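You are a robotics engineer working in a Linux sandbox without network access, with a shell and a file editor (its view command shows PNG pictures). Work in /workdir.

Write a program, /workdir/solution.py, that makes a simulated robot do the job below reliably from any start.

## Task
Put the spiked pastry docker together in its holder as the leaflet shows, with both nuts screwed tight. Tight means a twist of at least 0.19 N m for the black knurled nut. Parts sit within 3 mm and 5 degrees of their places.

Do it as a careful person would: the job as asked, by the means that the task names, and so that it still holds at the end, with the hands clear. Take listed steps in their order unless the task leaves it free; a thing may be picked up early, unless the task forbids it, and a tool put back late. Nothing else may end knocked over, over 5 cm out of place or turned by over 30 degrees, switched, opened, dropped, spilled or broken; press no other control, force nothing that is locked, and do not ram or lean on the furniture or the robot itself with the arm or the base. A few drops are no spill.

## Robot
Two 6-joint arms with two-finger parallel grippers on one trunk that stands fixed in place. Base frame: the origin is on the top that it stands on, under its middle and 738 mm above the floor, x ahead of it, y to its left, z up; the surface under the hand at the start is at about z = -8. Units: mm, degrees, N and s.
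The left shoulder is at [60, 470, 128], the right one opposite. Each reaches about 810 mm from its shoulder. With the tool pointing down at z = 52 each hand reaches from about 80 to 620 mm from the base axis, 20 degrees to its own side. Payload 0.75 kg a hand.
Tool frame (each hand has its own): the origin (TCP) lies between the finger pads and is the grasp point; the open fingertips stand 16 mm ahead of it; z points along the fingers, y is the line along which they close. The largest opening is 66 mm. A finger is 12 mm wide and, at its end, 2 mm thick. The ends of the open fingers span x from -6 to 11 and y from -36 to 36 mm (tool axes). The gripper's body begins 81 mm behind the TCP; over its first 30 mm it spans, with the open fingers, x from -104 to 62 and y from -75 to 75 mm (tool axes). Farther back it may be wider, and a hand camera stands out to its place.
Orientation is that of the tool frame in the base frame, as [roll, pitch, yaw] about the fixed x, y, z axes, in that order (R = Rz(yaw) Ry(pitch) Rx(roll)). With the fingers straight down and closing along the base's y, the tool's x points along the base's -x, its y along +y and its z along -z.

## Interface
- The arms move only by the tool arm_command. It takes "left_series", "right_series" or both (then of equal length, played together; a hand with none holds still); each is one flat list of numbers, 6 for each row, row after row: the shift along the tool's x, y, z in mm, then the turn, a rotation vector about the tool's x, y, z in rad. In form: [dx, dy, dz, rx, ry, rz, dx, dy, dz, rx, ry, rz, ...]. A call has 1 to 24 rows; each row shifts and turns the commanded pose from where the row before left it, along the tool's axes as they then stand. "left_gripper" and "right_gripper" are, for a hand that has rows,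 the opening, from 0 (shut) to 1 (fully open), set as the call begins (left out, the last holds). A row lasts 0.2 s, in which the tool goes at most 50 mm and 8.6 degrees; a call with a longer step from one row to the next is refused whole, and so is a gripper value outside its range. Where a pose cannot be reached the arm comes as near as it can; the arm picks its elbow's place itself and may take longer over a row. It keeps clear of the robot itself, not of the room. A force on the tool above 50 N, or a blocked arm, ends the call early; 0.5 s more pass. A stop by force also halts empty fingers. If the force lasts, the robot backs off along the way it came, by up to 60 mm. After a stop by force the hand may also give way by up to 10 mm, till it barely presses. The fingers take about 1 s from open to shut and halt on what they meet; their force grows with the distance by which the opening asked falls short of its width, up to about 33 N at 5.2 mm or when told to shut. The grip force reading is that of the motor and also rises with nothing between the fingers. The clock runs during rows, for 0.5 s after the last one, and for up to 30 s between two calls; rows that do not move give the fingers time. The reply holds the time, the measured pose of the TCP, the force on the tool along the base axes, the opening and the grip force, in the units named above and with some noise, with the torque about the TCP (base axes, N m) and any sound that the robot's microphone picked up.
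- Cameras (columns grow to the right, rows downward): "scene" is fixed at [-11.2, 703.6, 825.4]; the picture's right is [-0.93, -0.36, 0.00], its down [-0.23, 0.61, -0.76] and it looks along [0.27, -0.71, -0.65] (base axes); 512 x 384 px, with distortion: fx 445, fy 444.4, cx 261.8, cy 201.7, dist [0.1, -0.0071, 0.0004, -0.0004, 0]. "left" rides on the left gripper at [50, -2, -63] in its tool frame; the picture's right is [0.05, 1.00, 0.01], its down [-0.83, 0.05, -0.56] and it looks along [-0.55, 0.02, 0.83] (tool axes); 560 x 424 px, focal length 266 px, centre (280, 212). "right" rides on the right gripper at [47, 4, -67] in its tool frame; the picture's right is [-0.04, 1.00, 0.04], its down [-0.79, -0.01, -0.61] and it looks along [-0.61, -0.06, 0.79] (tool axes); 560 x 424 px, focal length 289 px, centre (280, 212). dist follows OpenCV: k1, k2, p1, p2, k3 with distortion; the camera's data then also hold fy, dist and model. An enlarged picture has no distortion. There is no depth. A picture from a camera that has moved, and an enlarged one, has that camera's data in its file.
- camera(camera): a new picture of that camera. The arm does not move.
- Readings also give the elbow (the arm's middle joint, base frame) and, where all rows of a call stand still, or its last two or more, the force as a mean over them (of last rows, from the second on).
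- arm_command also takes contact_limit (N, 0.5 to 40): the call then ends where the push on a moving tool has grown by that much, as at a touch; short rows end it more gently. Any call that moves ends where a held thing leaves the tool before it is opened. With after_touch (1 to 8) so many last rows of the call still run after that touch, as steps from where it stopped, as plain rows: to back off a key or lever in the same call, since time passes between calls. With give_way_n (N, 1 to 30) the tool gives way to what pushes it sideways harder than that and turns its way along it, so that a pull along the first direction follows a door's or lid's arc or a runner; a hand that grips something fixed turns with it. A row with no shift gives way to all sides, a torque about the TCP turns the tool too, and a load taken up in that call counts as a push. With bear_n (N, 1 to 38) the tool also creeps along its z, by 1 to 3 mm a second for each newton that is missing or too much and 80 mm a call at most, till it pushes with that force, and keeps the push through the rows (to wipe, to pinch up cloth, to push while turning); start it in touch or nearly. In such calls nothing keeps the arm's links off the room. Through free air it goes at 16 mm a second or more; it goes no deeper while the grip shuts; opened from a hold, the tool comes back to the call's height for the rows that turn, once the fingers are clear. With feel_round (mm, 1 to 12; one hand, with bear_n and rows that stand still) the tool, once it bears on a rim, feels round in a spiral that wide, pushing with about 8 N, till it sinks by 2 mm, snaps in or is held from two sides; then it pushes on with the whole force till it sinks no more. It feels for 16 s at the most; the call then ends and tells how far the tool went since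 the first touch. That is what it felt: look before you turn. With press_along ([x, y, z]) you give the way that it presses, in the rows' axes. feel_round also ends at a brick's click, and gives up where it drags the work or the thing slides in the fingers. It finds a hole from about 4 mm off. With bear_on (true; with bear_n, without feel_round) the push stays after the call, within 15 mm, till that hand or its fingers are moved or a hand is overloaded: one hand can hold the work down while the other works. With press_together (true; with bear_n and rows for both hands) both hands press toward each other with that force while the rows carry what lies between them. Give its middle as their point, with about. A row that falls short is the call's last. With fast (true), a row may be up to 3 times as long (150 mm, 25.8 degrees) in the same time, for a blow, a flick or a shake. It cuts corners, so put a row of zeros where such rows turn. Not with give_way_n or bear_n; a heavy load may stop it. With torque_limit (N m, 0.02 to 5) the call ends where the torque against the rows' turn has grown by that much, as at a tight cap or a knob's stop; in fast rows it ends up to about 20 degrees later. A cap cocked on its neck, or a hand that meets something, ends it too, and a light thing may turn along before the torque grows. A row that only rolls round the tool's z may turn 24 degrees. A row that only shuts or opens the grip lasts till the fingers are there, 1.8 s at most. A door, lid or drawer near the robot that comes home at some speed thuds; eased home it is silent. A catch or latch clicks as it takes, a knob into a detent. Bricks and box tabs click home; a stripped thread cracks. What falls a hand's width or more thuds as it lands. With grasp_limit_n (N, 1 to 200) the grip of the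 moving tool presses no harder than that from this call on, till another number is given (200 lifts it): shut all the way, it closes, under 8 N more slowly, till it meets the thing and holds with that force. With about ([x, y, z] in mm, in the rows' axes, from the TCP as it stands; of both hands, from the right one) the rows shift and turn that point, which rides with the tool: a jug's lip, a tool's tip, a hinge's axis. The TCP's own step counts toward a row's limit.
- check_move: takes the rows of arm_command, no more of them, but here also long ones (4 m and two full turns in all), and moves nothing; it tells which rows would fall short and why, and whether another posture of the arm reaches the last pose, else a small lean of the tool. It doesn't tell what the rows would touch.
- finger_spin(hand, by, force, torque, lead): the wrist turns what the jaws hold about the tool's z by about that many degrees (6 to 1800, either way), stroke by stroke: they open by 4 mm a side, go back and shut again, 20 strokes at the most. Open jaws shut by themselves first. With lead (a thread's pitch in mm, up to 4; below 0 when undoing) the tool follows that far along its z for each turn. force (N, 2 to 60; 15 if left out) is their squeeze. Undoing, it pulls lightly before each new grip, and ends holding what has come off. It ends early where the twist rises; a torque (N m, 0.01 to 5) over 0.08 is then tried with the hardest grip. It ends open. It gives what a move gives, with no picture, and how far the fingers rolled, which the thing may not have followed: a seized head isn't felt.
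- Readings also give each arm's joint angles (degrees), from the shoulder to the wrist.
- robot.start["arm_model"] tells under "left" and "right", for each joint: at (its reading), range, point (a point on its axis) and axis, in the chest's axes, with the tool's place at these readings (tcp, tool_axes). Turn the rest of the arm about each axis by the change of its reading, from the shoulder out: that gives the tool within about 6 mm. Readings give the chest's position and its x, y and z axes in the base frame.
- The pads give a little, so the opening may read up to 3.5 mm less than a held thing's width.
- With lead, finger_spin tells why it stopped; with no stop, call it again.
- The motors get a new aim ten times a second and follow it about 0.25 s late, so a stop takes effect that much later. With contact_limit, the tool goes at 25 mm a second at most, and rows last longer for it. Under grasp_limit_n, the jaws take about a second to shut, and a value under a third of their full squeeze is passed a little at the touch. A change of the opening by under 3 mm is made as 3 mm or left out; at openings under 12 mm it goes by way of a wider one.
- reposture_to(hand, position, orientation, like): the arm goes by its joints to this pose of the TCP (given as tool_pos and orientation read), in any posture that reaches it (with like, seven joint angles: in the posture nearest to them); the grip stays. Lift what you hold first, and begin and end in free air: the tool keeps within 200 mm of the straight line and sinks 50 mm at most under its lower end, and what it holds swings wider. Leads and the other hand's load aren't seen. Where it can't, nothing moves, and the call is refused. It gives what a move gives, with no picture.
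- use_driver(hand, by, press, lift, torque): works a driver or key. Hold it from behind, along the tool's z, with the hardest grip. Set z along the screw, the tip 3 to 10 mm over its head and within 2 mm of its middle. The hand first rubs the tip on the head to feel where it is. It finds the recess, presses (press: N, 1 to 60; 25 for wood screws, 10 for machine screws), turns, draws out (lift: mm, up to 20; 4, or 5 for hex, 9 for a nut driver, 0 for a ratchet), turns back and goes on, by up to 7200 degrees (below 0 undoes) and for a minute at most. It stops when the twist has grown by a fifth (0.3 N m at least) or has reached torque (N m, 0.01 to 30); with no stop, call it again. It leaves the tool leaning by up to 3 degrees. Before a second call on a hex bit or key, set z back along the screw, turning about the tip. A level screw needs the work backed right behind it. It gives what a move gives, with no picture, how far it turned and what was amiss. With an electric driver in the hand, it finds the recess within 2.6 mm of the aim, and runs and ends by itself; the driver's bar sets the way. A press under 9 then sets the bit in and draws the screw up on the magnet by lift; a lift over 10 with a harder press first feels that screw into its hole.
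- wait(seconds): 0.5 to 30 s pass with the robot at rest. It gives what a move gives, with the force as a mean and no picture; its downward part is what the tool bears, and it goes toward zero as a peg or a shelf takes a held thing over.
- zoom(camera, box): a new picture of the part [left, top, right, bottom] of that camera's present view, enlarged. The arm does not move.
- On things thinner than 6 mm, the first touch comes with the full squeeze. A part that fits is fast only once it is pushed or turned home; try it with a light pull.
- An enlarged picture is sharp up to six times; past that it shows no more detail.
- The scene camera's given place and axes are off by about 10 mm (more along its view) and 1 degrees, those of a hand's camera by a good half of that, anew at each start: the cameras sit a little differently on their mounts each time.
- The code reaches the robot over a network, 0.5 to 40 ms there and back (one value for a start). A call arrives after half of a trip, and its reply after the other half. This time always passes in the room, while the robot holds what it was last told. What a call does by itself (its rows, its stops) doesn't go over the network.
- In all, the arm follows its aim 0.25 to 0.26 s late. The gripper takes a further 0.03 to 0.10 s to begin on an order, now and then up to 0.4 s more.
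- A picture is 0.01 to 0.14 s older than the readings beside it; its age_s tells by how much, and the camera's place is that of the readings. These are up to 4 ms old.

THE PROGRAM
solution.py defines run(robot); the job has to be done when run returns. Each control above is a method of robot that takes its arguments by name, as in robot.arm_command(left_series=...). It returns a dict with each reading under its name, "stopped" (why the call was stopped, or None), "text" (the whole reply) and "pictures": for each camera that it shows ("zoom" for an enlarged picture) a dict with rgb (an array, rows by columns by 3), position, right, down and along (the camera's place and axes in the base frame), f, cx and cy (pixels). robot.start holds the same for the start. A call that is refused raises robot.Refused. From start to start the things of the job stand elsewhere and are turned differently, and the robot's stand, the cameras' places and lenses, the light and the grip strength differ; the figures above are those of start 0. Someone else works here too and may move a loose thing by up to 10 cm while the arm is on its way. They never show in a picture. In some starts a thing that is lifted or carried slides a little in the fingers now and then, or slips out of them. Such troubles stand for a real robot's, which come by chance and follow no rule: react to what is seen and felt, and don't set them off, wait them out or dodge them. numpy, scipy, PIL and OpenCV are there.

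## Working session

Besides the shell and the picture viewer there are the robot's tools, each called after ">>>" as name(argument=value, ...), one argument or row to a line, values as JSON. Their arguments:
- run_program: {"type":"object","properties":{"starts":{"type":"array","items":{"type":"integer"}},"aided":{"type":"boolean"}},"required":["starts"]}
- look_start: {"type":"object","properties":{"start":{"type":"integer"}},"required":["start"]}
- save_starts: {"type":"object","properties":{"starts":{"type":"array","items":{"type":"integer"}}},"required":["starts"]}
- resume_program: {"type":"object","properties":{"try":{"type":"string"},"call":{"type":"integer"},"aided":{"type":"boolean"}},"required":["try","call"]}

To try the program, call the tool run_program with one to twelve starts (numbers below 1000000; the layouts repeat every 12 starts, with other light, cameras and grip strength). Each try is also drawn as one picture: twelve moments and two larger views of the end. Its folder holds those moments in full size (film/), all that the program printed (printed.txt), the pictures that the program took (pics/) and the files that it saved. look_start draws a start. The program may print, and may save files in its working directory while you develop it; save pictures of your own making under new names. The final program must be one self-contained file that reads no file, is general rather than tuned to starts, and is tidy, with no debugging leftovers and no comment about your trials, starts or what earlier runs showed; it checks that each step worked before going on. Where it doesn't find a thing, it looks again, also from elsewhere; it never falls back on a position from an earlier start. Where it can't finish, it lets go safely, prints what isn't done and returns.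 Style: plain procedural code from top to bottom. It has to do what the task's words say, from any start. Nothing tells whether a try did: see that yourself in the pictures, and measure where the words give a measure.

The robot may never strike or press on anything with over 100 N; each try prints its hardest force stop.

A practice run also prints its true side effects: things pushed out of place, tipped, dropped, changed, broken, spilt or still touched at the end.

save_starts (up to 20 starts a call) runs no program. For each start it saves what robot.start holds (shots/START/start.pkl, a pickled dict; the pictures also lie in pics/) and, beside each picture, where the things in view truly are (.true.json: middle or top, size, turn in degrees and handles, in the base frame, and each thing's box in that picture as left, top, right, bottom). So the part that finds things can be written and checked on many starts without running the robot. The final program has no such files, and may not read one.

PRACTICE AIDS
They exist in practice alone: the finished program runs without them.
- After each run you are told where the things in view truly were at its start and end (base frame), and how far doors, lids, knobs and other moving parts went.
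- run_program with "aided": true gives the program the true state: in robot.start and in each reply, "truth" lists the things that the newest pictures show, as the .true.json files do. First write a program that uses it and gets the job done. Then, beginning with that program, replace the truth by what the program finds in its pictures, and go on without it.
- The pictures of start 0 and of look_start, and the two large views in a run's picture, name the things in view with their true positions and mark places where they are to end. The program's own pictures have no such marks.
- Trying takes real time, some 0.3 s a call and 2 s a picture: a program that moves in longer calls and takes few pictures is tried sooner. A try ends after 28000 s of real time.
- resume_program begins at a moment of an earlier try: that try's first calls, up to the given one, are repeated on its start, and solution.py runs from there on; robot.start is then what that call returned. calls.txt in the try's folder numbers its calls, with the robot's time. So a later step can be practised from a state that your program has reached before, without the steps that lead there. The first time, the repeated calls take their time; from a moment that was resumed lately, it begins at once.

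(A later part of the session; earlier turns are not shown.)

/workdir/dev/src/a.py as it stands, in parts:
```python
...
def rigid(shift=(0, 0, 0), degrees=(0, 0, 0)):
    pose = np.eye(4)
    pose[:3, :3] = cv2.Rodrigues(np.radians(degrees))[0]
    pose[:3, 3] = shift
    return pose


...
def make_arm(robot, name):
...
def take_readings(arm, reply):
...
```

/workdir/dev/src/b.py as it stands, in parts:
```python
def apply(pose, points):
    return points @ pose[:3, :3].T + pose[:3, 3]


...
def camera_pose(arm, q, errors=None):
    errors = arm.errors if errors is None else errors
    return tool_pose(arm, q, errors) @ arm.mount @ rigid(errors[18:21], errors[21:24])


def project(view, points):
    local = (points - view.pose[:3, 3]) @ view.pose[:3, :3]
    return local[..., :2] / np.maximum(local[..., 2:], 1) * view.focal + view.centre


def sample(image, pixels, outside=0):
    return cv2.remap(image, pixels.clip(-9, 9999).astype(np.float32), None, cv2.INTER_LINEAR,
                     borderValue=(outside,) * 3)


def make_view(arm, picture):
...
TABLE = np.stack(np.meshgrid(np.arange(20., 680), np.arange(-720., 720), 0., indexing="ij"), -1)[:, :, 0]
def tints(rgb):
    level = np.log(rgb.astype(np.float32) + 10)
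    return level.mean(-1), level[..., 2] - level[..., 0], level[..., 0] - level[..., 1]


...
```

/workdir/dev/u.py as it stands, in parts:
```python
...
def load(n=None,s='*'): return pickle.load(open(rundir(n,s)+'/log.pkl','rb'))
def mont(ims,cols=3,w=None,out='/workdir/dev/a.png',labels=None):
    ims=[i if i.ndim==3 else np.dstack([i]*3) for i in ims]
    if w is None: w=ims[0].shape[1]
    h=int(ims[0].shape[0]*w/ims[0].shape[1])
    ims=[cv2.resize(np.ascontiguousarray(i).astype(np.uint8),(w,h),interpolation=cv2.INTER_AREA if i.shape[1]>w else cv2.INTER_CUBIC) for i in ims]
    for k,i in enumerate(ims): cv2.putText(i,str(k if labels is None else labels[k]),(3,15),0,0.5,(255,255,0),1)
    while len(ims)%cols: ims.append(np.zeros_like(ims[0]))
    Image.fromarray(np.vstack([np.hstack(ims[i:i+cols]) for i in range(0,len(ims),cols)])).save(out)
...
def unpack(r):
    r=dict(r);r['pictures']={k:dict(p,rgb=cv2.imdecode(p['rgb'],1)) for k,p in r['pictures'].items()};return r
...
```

View /workdir/dev/a.png

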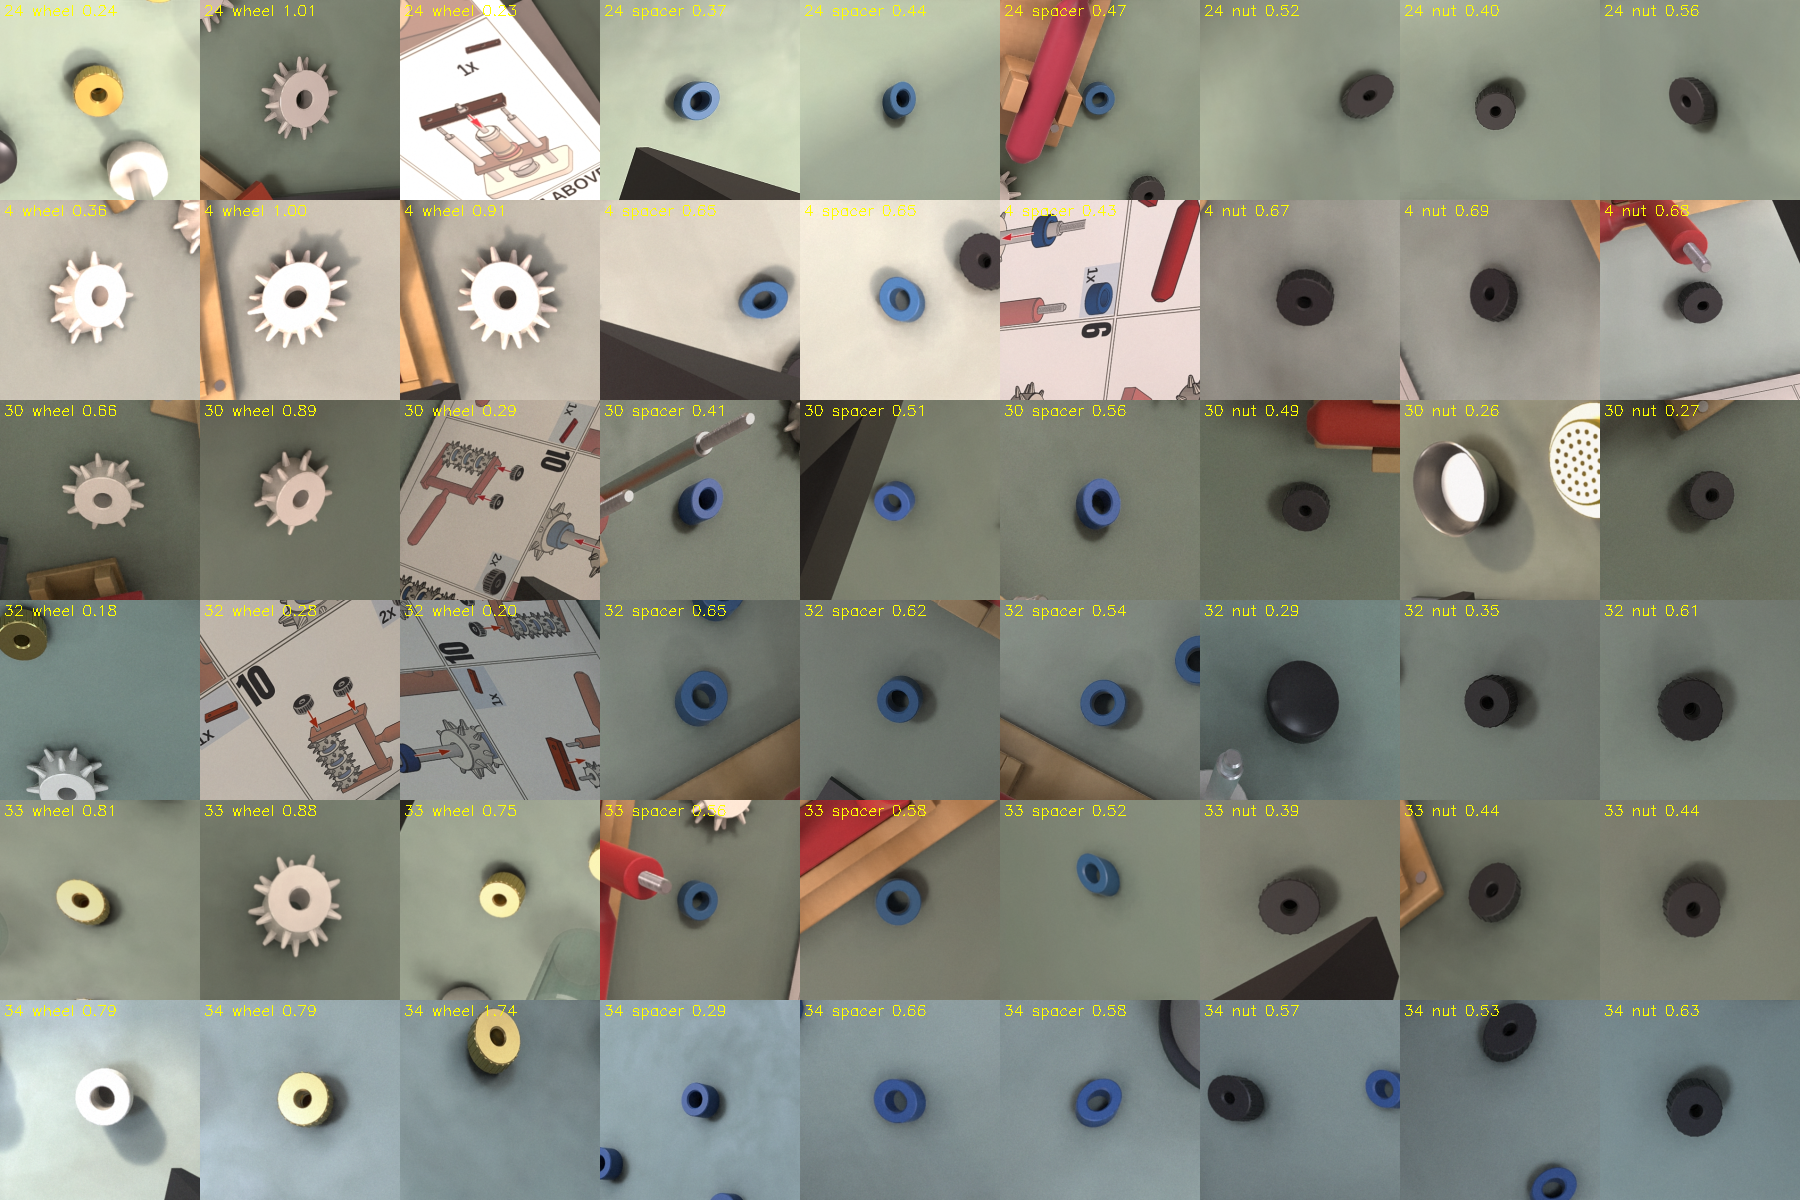

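```bash
cd /workdir/dev; cat > src/c.py <<'E'


# radius, height and radius of the hole's mouth
ROUND = {"wheel": (17, 16, 6.0), "spacer": (11, 10, 6.0), "nut": (12.8, 14, 3.9)}


def circle(radius, height, x=0, count=48):
    angles = np.linspace(0, 2 * np.pi, count, endpoint=False)
    out = np.c_[np.cos(angles), np.sin(angles), np.zeros(count)]
    return np.c_[radius * out + [x, 0, height], np.cross([0, 0, 1], out)]


def facing(curve, eye):
    return (np.cross(curve[:, 3:], [0, 0, 1]) * (eye - curve[:, :3])).sum(1) > 0


def outline(kind, eye):
    radius, height, hole = ROUND[kind]
    top, holes = circle(radius, 0), circle(hole, 0)
    foot = (top - [0, 0, height, 0, 0, 0])[facing(top, eye) & (kind != "wheel")]
    return np.r_[top, holes, foot]


def nudged(pose, step):
    moved = pose.copy()
    moved[:3, :3] = rigid(degrees=step[3:6])[:3, :3] @ pose[:3, :3] * (1 + step[6] / 100)
    moved[:3, 3] += step[:3]
    return moved


ACROSS = np.linspace(-8, 8, 161)


def edges(view, kind, pose):
    curve = outline(kind, apply(np.linalg.inv(pose), view.pose[:3, 3]))
    pixels = project(view, apply(pose, curve[:, :3]))
    normals = (project(view, apply(pose, curve[:, :3] + curve[:, 3:] / 100)) - pixels)[:, ::-1] * [1, -1]
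    normals /= np.linalg.norm(normals, axis=1, keepdims=True) + 1e-9
    per_mm = view.focal / apply(np.linalg.inv(view.pose), pose[:3, 3])[2]
    slopes = np.transpose([((project(view, apply(nudged(pose, step), curve[:, :3])) - pixels) * normals).sum(1)
                           for step in np.eye(7) / 10]) * 10 / per_mm
    line = pixels[:, None] + normals[:, None] * ACROSS[:, None] * per_mm
    step = normals[:, None] * 1.2
    contrast = np.linalg.norm(sample(view.level, line + step) - sample(view.level, line - step), axis=2)
    crest = contrast >= cv2.dilate(contrast, np.ones((1, 7)))
    strength = crest * sample(view.free, line) * np.maximum(0, contrast - 0.25) / (contrast + 0.75)
    shown = sample(view.free, pixels[:, None])[:, 0] > 0
    return slopes[shown], strength[shown].astype(np.float32), shown


def fit(views, kind, pose, spread):
    spread, dice, moved = np.array(spread, float), np.random.default_rng(0), np.zeros(7)
    for view in views: view.level = cv2.GaussianBlur(np.sqrt(view.rgb.astype(np.float32)), (0, 0), 1)
    for share, slack in ((1, 0.7), (0.5, 0.5), (0.2, 0.3), (0, 0.35), (0, 0.25), (0, 0.25)):
        slopes, strength, shown = map(np.concatenate, zip(*(edges(view, kind, pose) for view in views)))
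        if shown.mean() < 0.4:
            return pose, 0
        if share:
            near = np.minimum(0.8, cv2.filter2D(strength, -1, np.exp(-0.5 * (ACROSS[None, 60:101] / slack) ** 2)))
            tries = dice.uniform(-share, share, (4000, 7)) * (spread > 0)
            columns = ((tries * spread) @ slopes.T * 10 + 80.5).astype(int).clip(0, 160)
            score = near[np.arange(len(near)), columns].mean(1) - 0.01 * ((moved + tries) ** 2).sum(1)
            step = tries[score.argmax()]
        else:
            pull = strength * np.exp(-0.5 * (ACROSS / slack) ** 2)
            weighted = (slopes * spread).T * pull.max(1)
            step = np.linalg.solve(weighted @ (slopes * spread) + 0.1 * np.eye(7),
                                   weighted @ ACROSS[pull.argmax(1)] - 0.1 * moved)
        pose, moved = nudged(pose, step * spread), moved + step
    return pose, (strength[:, np.abs(ACROSS) < 0.45].max(1) > 0.15).mean()


def level_pose(place, yaw=0, scale=1):
    return rigid(place, (0, 0, yaw)) @ np.diag([scale, scale, scale, 1])


def size_of(pose):
    return np.linalg.norm(pose[:3, 0])


def colours(view, pose, points):
    return sample(view.rgb, project(view, apply(pose, points))[None])[0]


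def spikes(view, pose):
    rows = [np.mean([tints(colours(view, pose, circle(radius, height, count=240)[:, :3]))[0]
                     for radius in (19, 21, 23)], axis=0).reshape(8, 30).mean(0) for height in (-3, -11)]
    light = rows[0] + np.roll(rows[1], 15) / 2
    return 1.5 * light.argmax(), light.max() - light.mean()
E
cat >> u.py <<'E'
def overlay(G,view,kind,pose,k=1):
    im=cv2.resize((255*(view.rgb/255.)**.7).astype(np.uint8),None,fx=k,fy=k,interpolation=cv2.INTER_CUBIC)
    c=G['outline'](kind,G['apply'](np.linalg.inv(pose),view.pose[:3,3]))
    for u in G['project'](view,G['apply'](pose,c[:,:3])): cv2.circle(im,tuple(int(x) for x in np.clip(((u+.5)*k-.5)*8,-1e5,1e5)),8,(0,255,0),-1,cv2.LINE_AA,3)
    return im
E
cat > v3.py <<'E'
from u import *
exec(''.join(open(f'src/{x}.py').read() for x in 'abc'))
import time
R=[];t=time.time();N={'wheel':'spiked','spacer':'spacer','nut':'knurled'}
for s in (24,4,30,32,33,34):
    L=load(18,s);rb=Record(start=unpack(L[0]['r']));arms={n:make_arm(rb,n) for n in ('right','left')}
    for l in L[1:]:
        if l['n']=='arm_command':
            for a in arms.values(): take_readings(a,l['r'])
        if 'cand' in l:
            k,X,sc=l['cand'];v=make_view(arms[l['kw']['camera']],unpack(l['r'])['pictures']['zoom'])
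            c=v.pose[:3,3];X=X+[0,0,{'wheel':1,'spacer':3,'nut':7}[k]]
            P,sup=fit([v],k,level_pose(X),[4,4,0,0,0,0,10])
            u=project(v,P[:3,3]);ok=any(N[k] in t['name'] and 'box' in t and t['box'][0]<u[0]<t['box'][2] and t['box'][1]<u[1]<t['box'][3] for t in l['r']['truth']) or any(N[k] in t['name'] and np.linalg.norm(X[:2]-t['centre'][:2])<45 for t in l['r']['truth'])
            r,h,ho=ROUND[k];f=np.array(tints(colours(v,P,circle((r+ho)/2,0)[:,:3])));o=np.array(tints(colours(v,P,circle(r+14,-h/2)[:,:3])))
            u=u.astype(int).clip(150,[410,274]);im=overlay(globals(),v,k,P)[u[1]-150:u[1]+150,u[0]-150:u[0]+150]
            R.append(dict(s=s,k=k,ok=ok,sup=sup,size=size_of(P),d=np.median(f,1)-np.median(o,1),sd=f[0].std(),sp=spikes(v,P)[1],mv=np.linalg.norm(P[:3,3]-X),im=im))
print(len(R),time.time()-t);ims=[];lab=[]
for k in N:
    for ok in (True,False):
        r=sorted([x for x in R if x['k']==k and x['ok']==ok],key=lambda x:x['sup'],reverse=not ok)
        if not r: continue
        print(k,ok,len(r))
        for f in ('sup','size','sd','sp','mv'): print('   ',f,np.percentile([x[f] for x in r],[0,3,15,50,85,97,100]))
        for j in range(2): print('    d',j,np.percentile([x['d'][j] for x in r],[0,3,15,50,85,97,100]))
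        for x in (r[:5]+[r[len(r)//2]] if ok else r[:2]): ims.append(x['im']);lab.append(f"{x['s']} {k} {ok} {x['sup']:.2f} {x['size']:.2f}")
mont(ims,6,300,labels=lab)
E
python v3.py
```

```text
799 23.415131330490112
wheel True 246
    sup [0.22 0.49 0.62 0.74 0.84 0.89 0.95]
    size [0.86 0.9  0.93 1.   1.06 1.09 1.14]
    sd [0.   0.   0.   0.01 0.02 0.05 0.23]
    sp [0.02 0.33 0.45 0.59 0.73 0.81 0.9 ]
    mv [0.15 0.56 1.04 1.92 2.93 3.58 5.09]
    d 0 [-0.17  0.18  0.26  0.45  0.62  0.66  0.72]
    d 1 [-0.91 -0.09 -0.08 -0.07  0.06  0.12  0.55]
wheel False 217
    sup [0.17 0.2  0.26 0.46 0.73 0.95 1.  ]
    size [0.81 0.82 0.85 0.92 1.02 1.08 1.14]
    sd [0.   0.   0.01 0.03 0.2  0.41 1.23]
    sp [0.   0.01 0.01 0.04 0.12 0.45 0.69]
    mv [0.41 0.66 1.42 3.   4.43 5.47 7.36]
    d 0 [-0.3  -0.14 -0.02  0.03  0.35  0.5   0.69]
    d 1 [-1.07 -0.81 -0.59 -0.    0.06  0.18  0.73]
spacer True 191
    sup [0.39 0.7  0.77 0.84 0.92 0.97 1.  ]
    size [0.84 0.87 0.89 0.98 1.03 1.05 1.08]
    sd [0.01 0.01 0.01 0.02 0.02 0.11 0.44]
    sp [0.   0.   0.   0.01 0.02 0.06 0.11]
    mv [0.08 0.2  0.53 1.3  2.84 3.71 5.89]
    d 0 [-0.72 -0.48 -0.41 -0.28 -0.1  -0.01  0.19]
    d 1 [0.29 0.36 0.51 0.69 0.78 0.84 0.89]
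spacer False 12
    sup [0.67 0.68 0.72 0.79 0.83 0.83 0.83]
    size [0.84 0.84 0.85 0.93 0.99 1.   1.  ]
    sd [0.01 0.01 0.01 0.01 0.02 0.27 0.39]
    sp [0.   0.   0.01 0.01 0.03 0.12 0.17]
    mv [0.65 0.65 0.83 1.43 1.8  2.89 3.32]
    d 0 [-0.79 -0.64 -0.33 -0.24 -0.09  0.01  0.04]
    d 1 [0.35 0.36 0.47 0.7  0.78 0.83 0.85]
nut True 95
    sup [0.45 0.63 0.69 0.76 0.87 0.97 0.97]
    size [0.84 0.87 0.89 0.95 1.04 1.07 1.08]
    sd [0.01 0.01 0.01 0.02 0.03 0.04 0.04]
    sp [0.   0.   0.01 0.01 0.02 0.03 0.12]
    mv [0.9  1.11 2.06 3.74 5.27 6.25 6.39]
    d 0 [-1.03 -0.99 -0.92 -0.7  -0.59 -0.45 -0.38]
    d 1 [-0.07 -0.06 -0.04 -0.02 -0.    0.01  0.01]
nut False 38
    sup [0.05 0.07 0.19 0.26 0.47 0.6  0.64]
    size [0.83 0.85 0.94 1.   1.14 1.16 1.19]
    sd [0.01 0.02 0.05 0.24 0.51 0.61 0.8 ]
    sp [0.01 0.01 0.02 0.05 0.1  0.12 0.13]
    mv [0.27 0.55 1.35 2.89 3.95 4.66 5.07]
    d 0 [-1.22 -1.2  -1.   -0.84 -0.15 -0.01 -0.  ]
    d 1 [-0.1  -0.06 -0.04 -0.02  0.03  0.06  0.57]
```

View /workdir/dev/a.png

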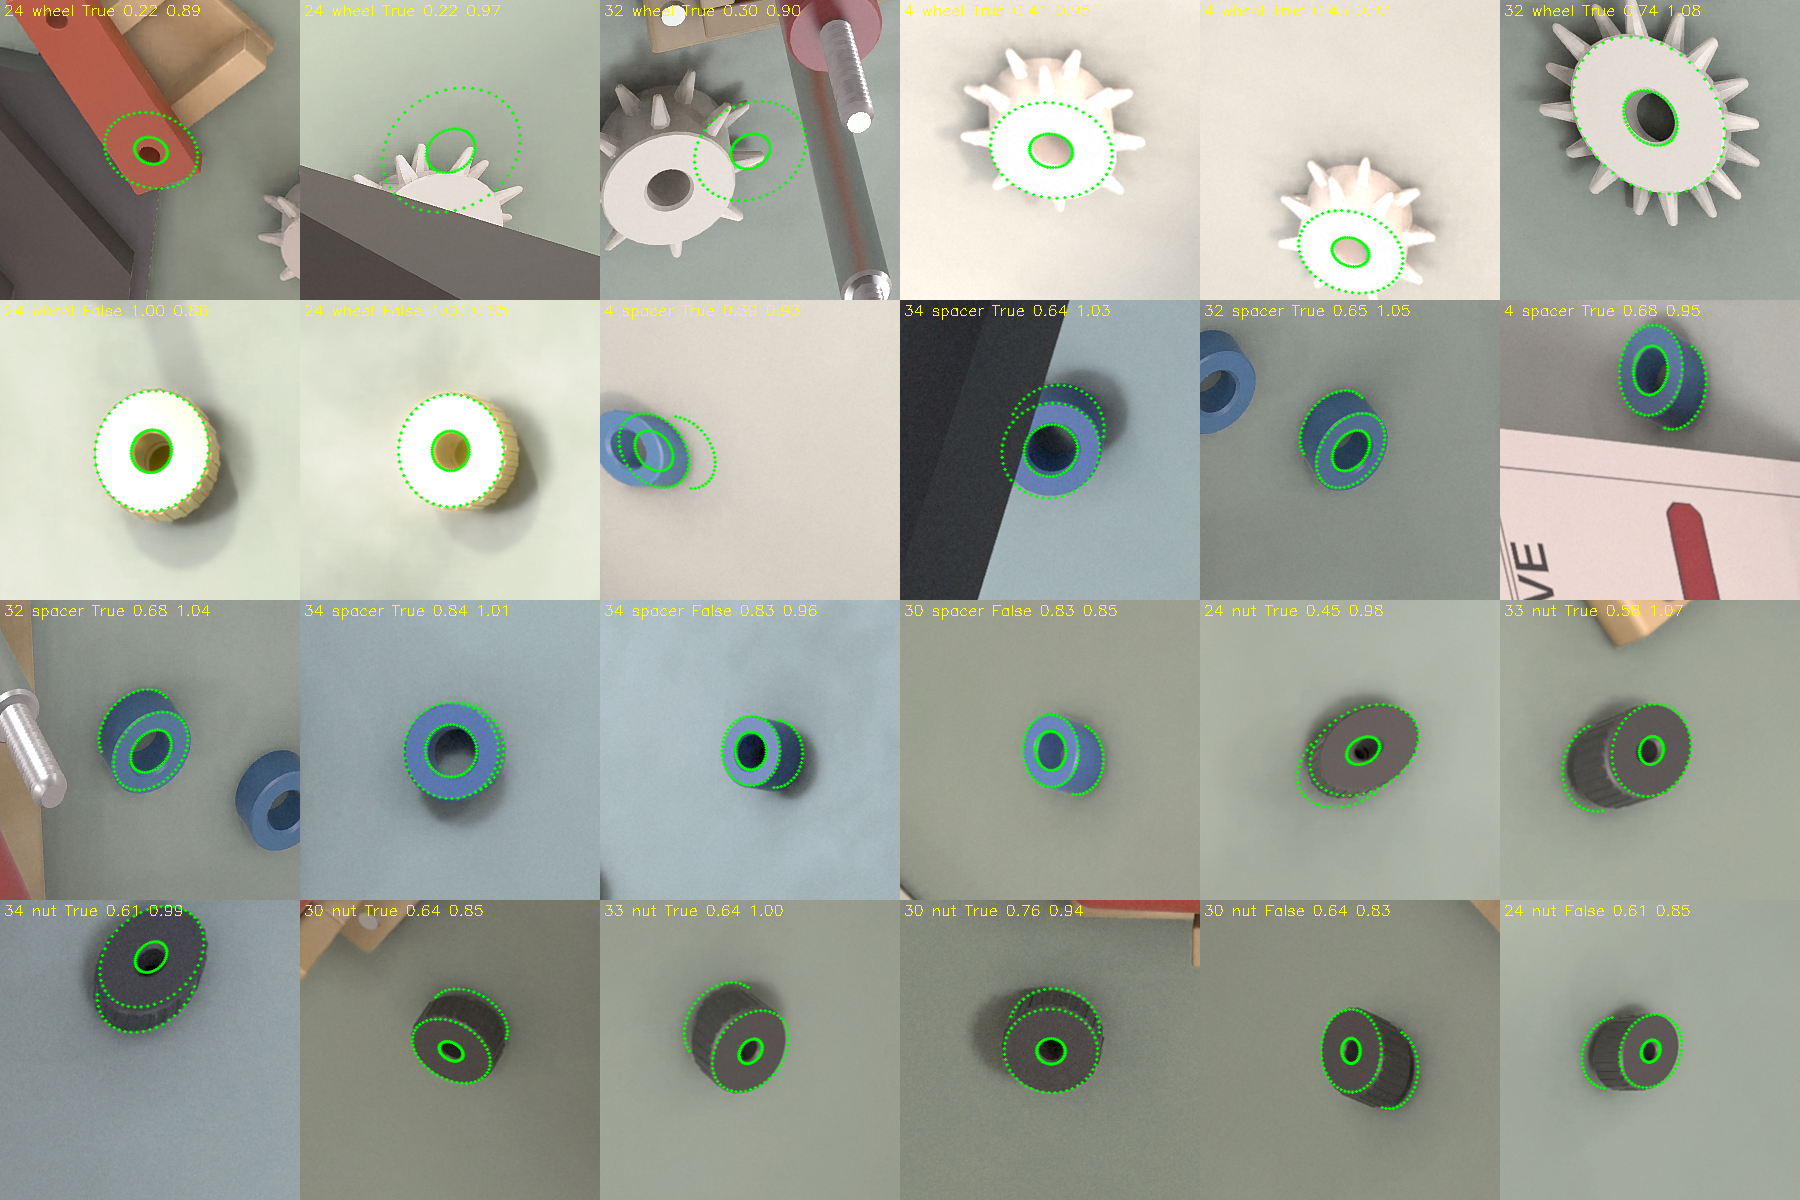

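```bash
cd /workdir/dev; cat > src/d.py <<'E'


DOUBT = np.r_[1, 1, 1, 3, 3, 3, 0, 0.5, 0.5, 0.3, 0.3, 0, 6, 6, 8, 0.7, 0.7, 0.7, 4, 4, 4, 0.6, 0.6, 0.6]


def note_sighting(job, view, kind, point, height):
    ray = apply(np.linalg.inv(view.pose), point)
    job.sightings.append(Record(arm=view.arm, q=view.q, ray=ray, kind=kind, height=height))


def sighted_places(job, values):
    places = np.zeros((len(job.sightings), 3))
    for arm, errors in zip(job.arms, values[:-1].reshape(2, -1)):
        own = [i for i, seen in enumerate(job.sightings) if seen.arm is arm]
        if own:
            cameras = camera_pose(arm, np.array([job.sightings[i].q for i in own]), errors)
            rays = np.einsum("nij,nj->ni", cameras[:, :3, :3], [job.sightings[i].ray for i in own])
            drop = values[-1] * np.array([job.sightings[i].height for i in own]) - cameras[:, 2, 3]
            places[own] = cameras[:, :3, 3] + rays * (drop / rays[:, 2])[:, None]
    return places


def calibrate(job, widths):
    doubt, usual = np.r_[DOUBT, DOUBT, 0.05], np.r_[np.zeros(48), 1]
    values = np.r_[job.arms[0].errors, job.arms[1].errors, job.scale]
    kinds = np.array([seen.kind for seen in job.sightings])
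    noise = np.array([0.1 + np.linalg.norm(seen.ray) / 1500 for seen in job.sightings])
    for width in widths:
        places = sighted_places(job, values)[:, :2]
        apart = np.linalg.norm(places[:, None] - places, axis=2)
        same = np.exp(-0.5 * (apart / width) ** 2) * (kinds[:, None] == kinds) / noise ** 2
        scatter = (np.eye(len(kinds)) - same / same.sum(1, keepdims=True)) / (noise[:, None] + width / 8)
        slopes = np.array([(scatter @ (sighted_places(job, values + step)[:, :2] - places)).ravel() * 100
                           for step in np.diag(doubt) / 100])
        values = values - doubt * np.linalg.solve(slopes @ slopes.T + np.eye(49),
                                                  slopes @ (scatter @ places).ravel()
                                                  + (values - usual) / np.maximum(doubt, 1e-9))
    job.arms[0].errors, job.arms[1].errors, job.scale = values[:24], values[24:48], values[48]
    return sighted_places(job, values)
E
cat > v4.py <<'E'
from u import *
exec(''.join(open(f'src/{x}.py').read() for x in 'abcd'))
import time
N={'wheel':'spiked','spacer':'spacer','nut':'knurled'};R=[]
for s in (24,4,30,32,33,34):
    L=load(18,s);rb=Record(start=unpack(L[0]['r']));arms={n:make_arm(rb,n) for n in ('right','left')}
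    job=Record(arms=list(arms.values()),sightings=[],scale=1.);T={};V=[]
    for l in L[1:]:
        for t in l['r'].get('truth') or []: T[(t['name'],tuple(t['centre']))]=t
        if l['n']=='arm_command':
            for a in arms.values(): take_readings(a,l['r'])
        if 'cand' in l:
            k,X,sc=l['cand'];v=make_view(arms[l['kw']['camera']],unpack(l['r'])['pictures']['zoom'])
            X=X+[0,0,{'wheel':1,'spacer':3,'nut':7}[k]]
            P,sup=fit([v],k,level_pose(X),[5,5,0,0,0,0,12]);r,h,ho=ROUND[k];del v.level
            f=np.array(tints(colours(v,P,circle((r+ho)/2,0)[:,:3])))
            V.append((v,k,apply(np.linalg.inv(v.pose),P[:3,3])))
            if sup>.5 and f[0].std()<.1 and (k!='wheel' or spikes(v,P)[1]>.2): note_sighting(job,v,k,P[:3,3],h)
    W=[30,25,20,15,10,6,3,2,1.5]
    t=time.time();X=calibrate(job,W);t=time.time()-t
    E=[a.errors for a in job.arms]
    ids=[min([k for k in T if N[o.kind] in k[0]],key=lambda k:np.linalg.norm(x[:2]-k[1][:2])) for o,x in zip(job.sightings,X)]
    Y=np.array([k[1][:2] for k in ids]);M={k:np.median([x for x,i in zip(X,ids) if i==k],0) for k in set(ids)}
    res=np.linalg.norm(X-[M[k] for k in ids],axis=1)
    a=np.array([M[k][:2] for k in M])@[1,1j];b=np.array([k[1][:2] for k in M])@[1,1j];z=np.vdot(a-a.mean(),b-b.mean())/np.vdot(a-a.mean(),a-a.mean())
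    print(s,len(X),'t %.1f'%t,'res',np.percentile(res,[50,90,100]),'n',sorted(ids.count(k) for k in M),'shift',np.round(b.mean()-a.mean(),1),'sc %.4f rot %.2f'%(abs(z),np.degrees(np.angle(z))),'err',abs((a-a.mean())*z/abs(z)-(b-b.mean())).max().round(2))
    for e in E: print('    ',e)
    rng=np.random.default_rng(1);o=[]
    for i in range(4):
        for a,e in zip(job.arms,E): a.errors=e+rng.normal(size=24)*DOUBT*1.1
        X2=calibrate(job,W);o.append(np.abs(X2-X).max().round(1))
    print('    restarts',np.array(o))
    for a,e in zip(job.arms,E): a.errors=e;a.robot=None
    sc=[t for t in T.values() if 'docker frame' in t['name']][0]['size'][0]/198
    pickle.dump(dict(job=job,V=V,T=T,sc=sc),open(f'/tmp/cal{s}.pkl','wb'))
E
python v4.py
```

```text
24 87 t 0.5 res [0.23 0.41 0.93] n [6, 6, 6, 7, 9, 11, 13, 14, 15] shift (0.9-1.1j) sc 1.0009 rot -0.45 err 0.8
     [ 0.27  0.35 -0.12  0.11 -1.03  3.46  0.    0.    0.02 -0.05 -0.04  0.   -2.68 -0.89  7.85  0.11 -0.26  0.13 -2.2   2.07  0.49 -0.47 -0.43 -0.05]
     [-0.95 -0.35  0.33  2.78  2.3   0.67  0.   -0.18  0.19  0.14  0.12  0.    2.68  0.89  5.06 -0.28 -0.03  0.47 -4.38  0.11  5.22  0.31  0.03  0.08]
    restarts [0. 0. 0. 0.]
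4 79 t 0.5 res [0.26 0.48 1.79] n [5, 6, 9, 11, 11, 12, 12, 13] shift (-1.4-0.4j) sc 0.9995 rot -0.36 err 0.39
     [ 0.65  0.07 -0.11 -1.68 -1.62 -0.65  0.    0.07  0.13  0.23  0.06  0.   -2.08 -0.23  3.74  0.06  0.08  0.32 -1.17  4.73  1.55 -0.43  0.63  0.54]
     [-0.3   0.13  0.46  0.3   0.72 -2.89  0.    0.12  0.13  0.14 -0.01  0.    2.08  0.23  6.71 -0.08 -0.1   0.15 -0.38  3.44  8.5   0.05 -0.1   0.1 ]
    restarts [  0.    0.  111.2   0. ]
30 95 t 0.6 res [0.21 0.51 0.98] n [7, 8, 8, 9, 11, 12, 12, 13, 15] shift (3.8+3.2j) sc 1.0009 rot 0.58 err 0.84
     [ 0.03 -0.25  0.38 -2.28  2.08  2.25  0.    0.08  0.02  0.03  0.01  0.    0.57  1.13  4.26 -0.25 -0.03  0.01  3.51 -3.12  4.67 -0.08 -0.04 -0.01]
     [  0.28  -0.28  -0.59   0.51  -0.16  -2.51   0.    -0.18  -0.14  -0.22  -0.04   0.    -0.57  -1.13   6.4   -0.07   0.26  -0.14   3.54   1.19 -17.89   0.45  -0.49  -0.38]
    restarts [0. 0. 0. 0.]
32 67 t 0.4 res [0.21 0.4  0.72] n [4, 4, 5, 6, 6, 7, 10, 12, 13] shift (-2.6-0.3j) sc 0.9996 rot 0.06 err 0.56
     [-0.35  0.11  0.34  1.75 -1.39  1.38  0.    0.03 -0.11  0.03  0.11  0.   -0.51 -1.81  4.56  0.11 -0.35 -0.17 -6.25 -1.03  5.88 -0.29 -0.18  0.07]
     [-0.58  0.01 -0.07  2.78 -0.53 -0.43  0.   -0.16 -0.01 -0.03 -0.04  0.    0.51  1.81  3.16 -0.26 -0.23  0.28 -1.7  -0.71 -3.7   0.47  0.39  0.41]
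    restarts [  0.    0.  121.9   0. ]
33 89 t 0.5 res [  0.25   0.56 245.25] n [4, 7, 7, 9, 11, 12, 13, 13, 13] shift (-4.1-0.1j) sc 1.0011 rot 0.39 err 0.78
     [-0.1   0.17  0.05 -0.68 -0.13  0.93  0.    0.03  0.04  0.19  0.15  0.    1.91  2.17  3.54 -0.11 -0.15 -0.05  4.83  1.05  2.63 -0.59 -0.14 -0.15]
     [  0.77  -0.3   -0.33  -2.96  -2.3   -1.35   0.    -0.15   0.21  -0.05  -0.06   0.    -1.91  -2.17   1.7    0.11   0.19  -0.38   1.24   2.55 -10.41   0.52   0.41   0.27]
    restarts [0. 0. 0. 0.]
34 117 t 0.6 res [0.24 0.44 0.68] n [4, 7, 12, 13, 15, 16, 16, 17, 17] shift (-0.6-2.4j) sc 1.0009 rot -0.39 err 0.66
     [-0.46  0.34  0.32  3.31 -1.44 -1.71  0.   -0.02  0.06  0.03  0.02  0.   -0.35 -1.67  1.83  0.18 -0.59 -0.22 -3.91 -7.09 -0.71 -0.07 -0.31 -0.18]
     [-0.62  0.06  0.25  1.6   0.68 -0.27  0.   -0.1   0.   -0.17  0.07  0.    0.35  1.67  2.72  0.05 -0.45  0.3   3.01 -4.3  -9.84 -0.18 -0.17 -0.15]
    restarts [ 0.   0.  51.5  0. ]
```

```bash
cd /workdir/dev; sed -i 's/0.7, 0.7, 0.7, 4, 4, 4, 0.6/0.7, 0.7, 0.7, 5, 5, 10, 0.6/' src/d.py; sed -i 's/W=\[30,25/W=[60,50,40,30,25/' v4.py; python v4.py | grep -v '^     \['; cat > v5.py <<'E'
from u import *
exec(''.join(open(f'src/{x}.py').read() for x in 'abcd'))
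N={'wheel':'spiked','spacer':'spacer','nut':'knurled'};R=[];ims=[];lab=[]
for s in (24,4,30,32,33,34):
    D=pickle.load(open(f'/tmp/cal{s}.pkl','rb'));L=load(18,s)
    if s in (30,4,34):
        for a in D['job'].arms:
            v=make_view(a,unpack(L[0]['r'])['pictures'][a.name]);im=cv2.resize(v.rgb,None,fx=2,fy=2);cv2.drawContours(im,cv2.findContours(cv2.resize(1-v.free,None,fx=2,fy=2),0,1)[0],-1,(0,255,0),2);ims.append(im[124:724,260:860]);lab.append(f'{s} {a.name}')
    for v,k,ray in D['V']:
        v.pose=camera_pose(v.arm,v.q);r,h,ho=ROUND[k];d=v.pose[:3,:3]@ray;c=v.pose[:3,3];X=c+d*(h*D['sc']-c[2])/d[2]
        P,sup=fit([v],k,level_pose(X,0,D['sc']),[2,2,0,0,0,0,12]);del v.level
        tt=[t for t in D['T'].values() if N[k] in t['name'] and np.linalg.norm(X[:2]-t['centre'][:2])<10]
        f=np.array(tints(colours(v,P,circle((r+ho)/2,0)[:,:3])))
        u=project(v,P[:3,3]).astype(int).clip(150,[410,274]);im=overlay(globals(),v,k,P)[u[1]-150:u[1]+150,u[0]-150:u[0]+150]
        ph,sp=spikes(v,P)
        R.append(dict(s=s,k=k,ok=bool(tt),sup=sup,size=size_of(P)/D['sc']*100,sd=f[0].std(),sp=sp,im=im,ph=(ph-tt[0]['yaw']+11)%45-11 if tt else 0))
for k in N:
    for ok in (True,False):
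        key='sp' if k=='wheel' else 'sup'
        r=sorted([x for x in R if x['k']==k and x['ok']==ok and (ok or x['sd']<.1)],key=lambda x:x[key],reverse=not ok)
        if not r: continue
        print(k,ok,len(r))
        for f in ('sup','size')+(('sp',) if k=='wheel' else ()): print('   ',f,np.percentile([x[f] for x in r],[0,3,15,50,85,97,100]))
        for x in r[:3 if k=='wheel' else 2]: ims.append(x['im']);lab.append(f"{x['s']} {k} {ok} {x['sup']:.2f} {x['sp']:.2f}")
print(np.histogram([x['ph'] for x in R if x['ok'] and x['k']=='wheel'],15,(-11,34)))
mont(ims,6,300,labels=lab)
E
python v5.py
```

```text
24 87 t 0.7 res [0.23 0.4  0.94] n [6, 6, 6, 7, 9, 11, 13, 14, 15] shift (0.9-1.1j) sc 1.0009 rot -0.45 err 0.8
    restarts [0. 0. 0. 0.]
4 79 t 0.6 res [0.25 0.49 1.8 ] n [5, 6, 9, 11, 11, 12, 12, 13] shift (-1.5-0.4j) sc 0.9995 rot -0.35 err 0.38
    restarts [0. 0. 0. 0.]
30 95 t 0.7 res [0.21 0.5  0.98] n [7, 8, 8, 9, 11, 12, 12, 13, 15] shift (3.8+3.1j) sc 1.0009 rot 0.57 err 0.81
    restarts [0. 0. 0. 0.]
32 67 t 0.6 res [0.2  0.41 0.72] n [4, 4, 5, 6, 6, 7, 10, 12, 13] shift (-2.6-0.4j) sc 0.9995 rot 0.05 err 0.57
    restarts [0. 0. 0. 0.]
33 89 t 0.7 res [  0.26   0.55 245.27] n [4, 7, 7, 9, 11, 12, 13, 13, 13] shift (-4-0.2j) sc 1.0011 rot 0.38 err 0.78
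    restarts [0. 0. 0. 0.]
34 117 t 0.7 res [0.24 0.47 0.67] n [4, 7, 12, 13, 15, 16, 16, 17, 17] shift (-0.6-2.4j) sc 1.0009 rot -0.39 err 0.64
    restarts [0. 0. 0. 0.]
wheel True 251
    sup [0.47 0.53 0.67 0.76 0.86 0.92 0.96]
    size [ 96.68  97.87  98.5   99.13  99.73 100.12 100.44]
    sp [0.25 0.39 0.46 0.6  0.74 0.83 0.94]
wheel False 143
    sup [0.22 0.24 0.31 0.53 0.89 1.   1.  ]
    size [ 76.92  78.53  80.29  87.81  97.25 105.56 113.43]
    sp [0.   0.01 0.01 0.03 0.07 0.11 0.13]
spacer True 202
    sup [0.39 0.65 0.76 0.86 0.94 0.97 1.  ]
    size [ 94.41  96.36  97.24  97.92  98.92  99.3  100.17]
nut True 97
    sup [0.64 0.66 0.7  0.76 0.88 0.96 0.97]
    size [ 96.71  96.99  97.75  98.44  99.06  99.5  102.39]
nut False 9
    sup [0.06 0.06 0.08 0.18 0.19 0.23 0.24]
    size [ 96.3   96.85  98.81 107.12 116.35 119.04 119.49]
(array([  0,   0,   0,   0,   0,   0,   0,   0,   0,   0,  15, 235,   1,   0,   0]), array([-11.,  -8.,  -5.,  -2.,   1.,   4.,   7.,  10.,  13.,  16.,  19.,  22.,  25.,  28.,  31.,  34.]))
```

View /workdir/dev/a.png

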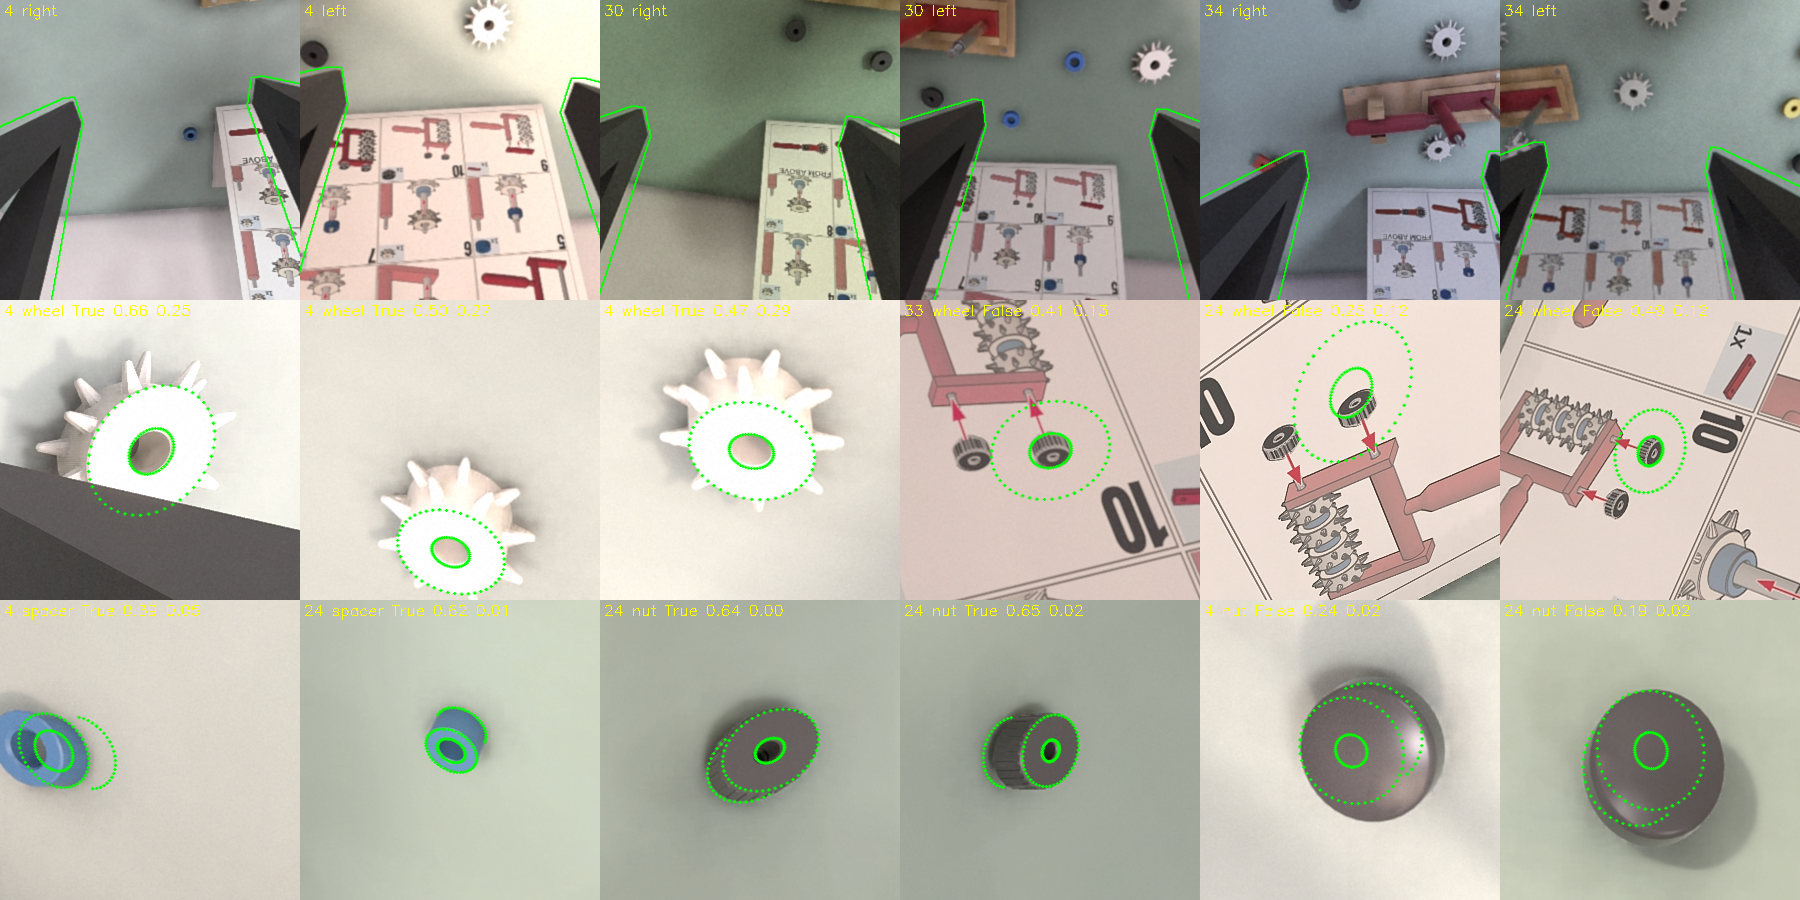

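```bash
cd /workdir/dev; cat > v6.py <<'E'
from u import *
exec(''.join(open(f'src/{x}.py').read() for x in 'abcd'))
import time
from itertools import combinations
def printed_points(views):
    sift, found, points = cv2.SIFT_create(600, contrastThreshold=0.02), [], [np.zeros((0,3))]
    for view in views:
        keys, looks = sift.detectAndCompute(cv2.cvtColor(view.rgb, cv2.COLOR_RGB2GRAY), view.free)
        if len(keys) > 1:
            rays = np.c_[(cv2.KeyPoint_convert(keys) - view.centre) / view.focal, np.ones(len(keys))] @ view.pose[:3, :3].T
            found.append((view.pose[:3, 3], rays / np.linalg.norm(rays, axis=1, keepdims=True), looks))
    for (eye, rays, looks), (other_eye, other_rays, other_looks) in combinations(found, 2):
        for best, second in cv2.BFMatcher().knnMatch(looks, other_looks, 2):
            ray, other = rays[best.queryIdx], other_rays[best.trainIdx]
            if best.distance < 0.8 * second.distance and ray @ other < 0.99:
                far, other_far = np.linalg.lstsq(np.c_[ray, -other], other_eye - eye, rcond=None)[0]
                if np.linalg.norm(eye + far * ray - other_eye - other_far * other) < 1.5 and 80 < far < 700:
                    points.append(eye + far * ray)
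    return np.vstack(points)
ims=[]
for s in (24,4,30,32,33,34):
    D=pickle.load(open(f'/tmp/cal{s}.pkl','rb'));L=load(18,s);arms={a.name:a for a in D['job'].arms};V=[]
    for l in L[1:]:
        if l['n']=='arm_command':
            for a in arms.values(): take_readings(a,l['r'])
        if l['n']=='camera': h=l['kw']['camera'];V.append(make_view(arms[h],unpack(l['r'])['pictures'][h]))
    t=time.time();P=printed_points(V);print(s,len(P),time.time()-t,[(t['centre'],t['size'],t['yaw']) for t in D['T'].values() if 'leaflet' in t['name']])
    pickle.dump((V,P),open(f'/tmp/views{s}.pkl','wb'))
    G=TABLE[::2,::2]+[0,0,20];A=np.array([np.where(sample(v.free,project(v,G))[...,None]>0,sample(v.rgb,project(v,G)),np.nan) for v in V],np.float32)
    im=np.nan_to_num(np.nanmedian(A,0)).astype(np.uint8)
    for p in P[P[:,2]>25]: cv2.circle(im,(int(p[1]/2+360),int(p[0]/2-10)),1,(255,int(min(255,p[2])),0) if p[2]<270 else (0,0,255),-1)
    for t in D['T'].values():
        if 'leaflet' in t['name']:
            c=apply(level_pose(t['centre'],t['yaw']),np.array([[1,1,0],[1,-1,0],[-1,-1,0],[-1,1,0]])*t['size']/2);cv2.polylines(im,[np.int32(np.c_[c[:,1]/2+360,c[:,0]/2-10])],True,(0,255,0))
    ims.append(im)
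mont(ims,2,850)
E
python v6.py 2>&1 | grep -v -i warn
```

```text
  im=np.nan_to_num(np.nanmedian(A,0)).astype(np.uint8)
24 2182 1.314986228942871 [([554.0, -202.0, 115.0], [388.0, 178.0, 245.0], -93.0)]
4 2516 1.7493748664855957 [([566.0, 11.0, 117.0], [390.0, 179.0, 246.0], -88.0)]
30 2680 1.671900987625122 [([573.0, -99.0, 119.0], [393.0, 180.0, 248.0], -91.0)]
32 1638 1.331777572631836 [([533.0, 517.0, 126.0], [413.0, 189.0, 261.0], -86.0), ([575.0, -216.0, 126.0], [413.0, 189.0, 261.0], -79.0)]
33 3416 1.5425114631652832 [([606.0, -175.0, 118.0], [389.0, 178.0, 246.0], -88.0), ([530.0, 636.0, 118.0], [389.0, 178.0, 246.0], -84.0)]
34 2411 1.4710876941680908 [([616.0, -19.0, 128.0], [415.0, 191.0, 262.0], -89.0), ([523.0, 689.0, 128.0], [415.0, 191.0, 262.0], -83.0)]
```

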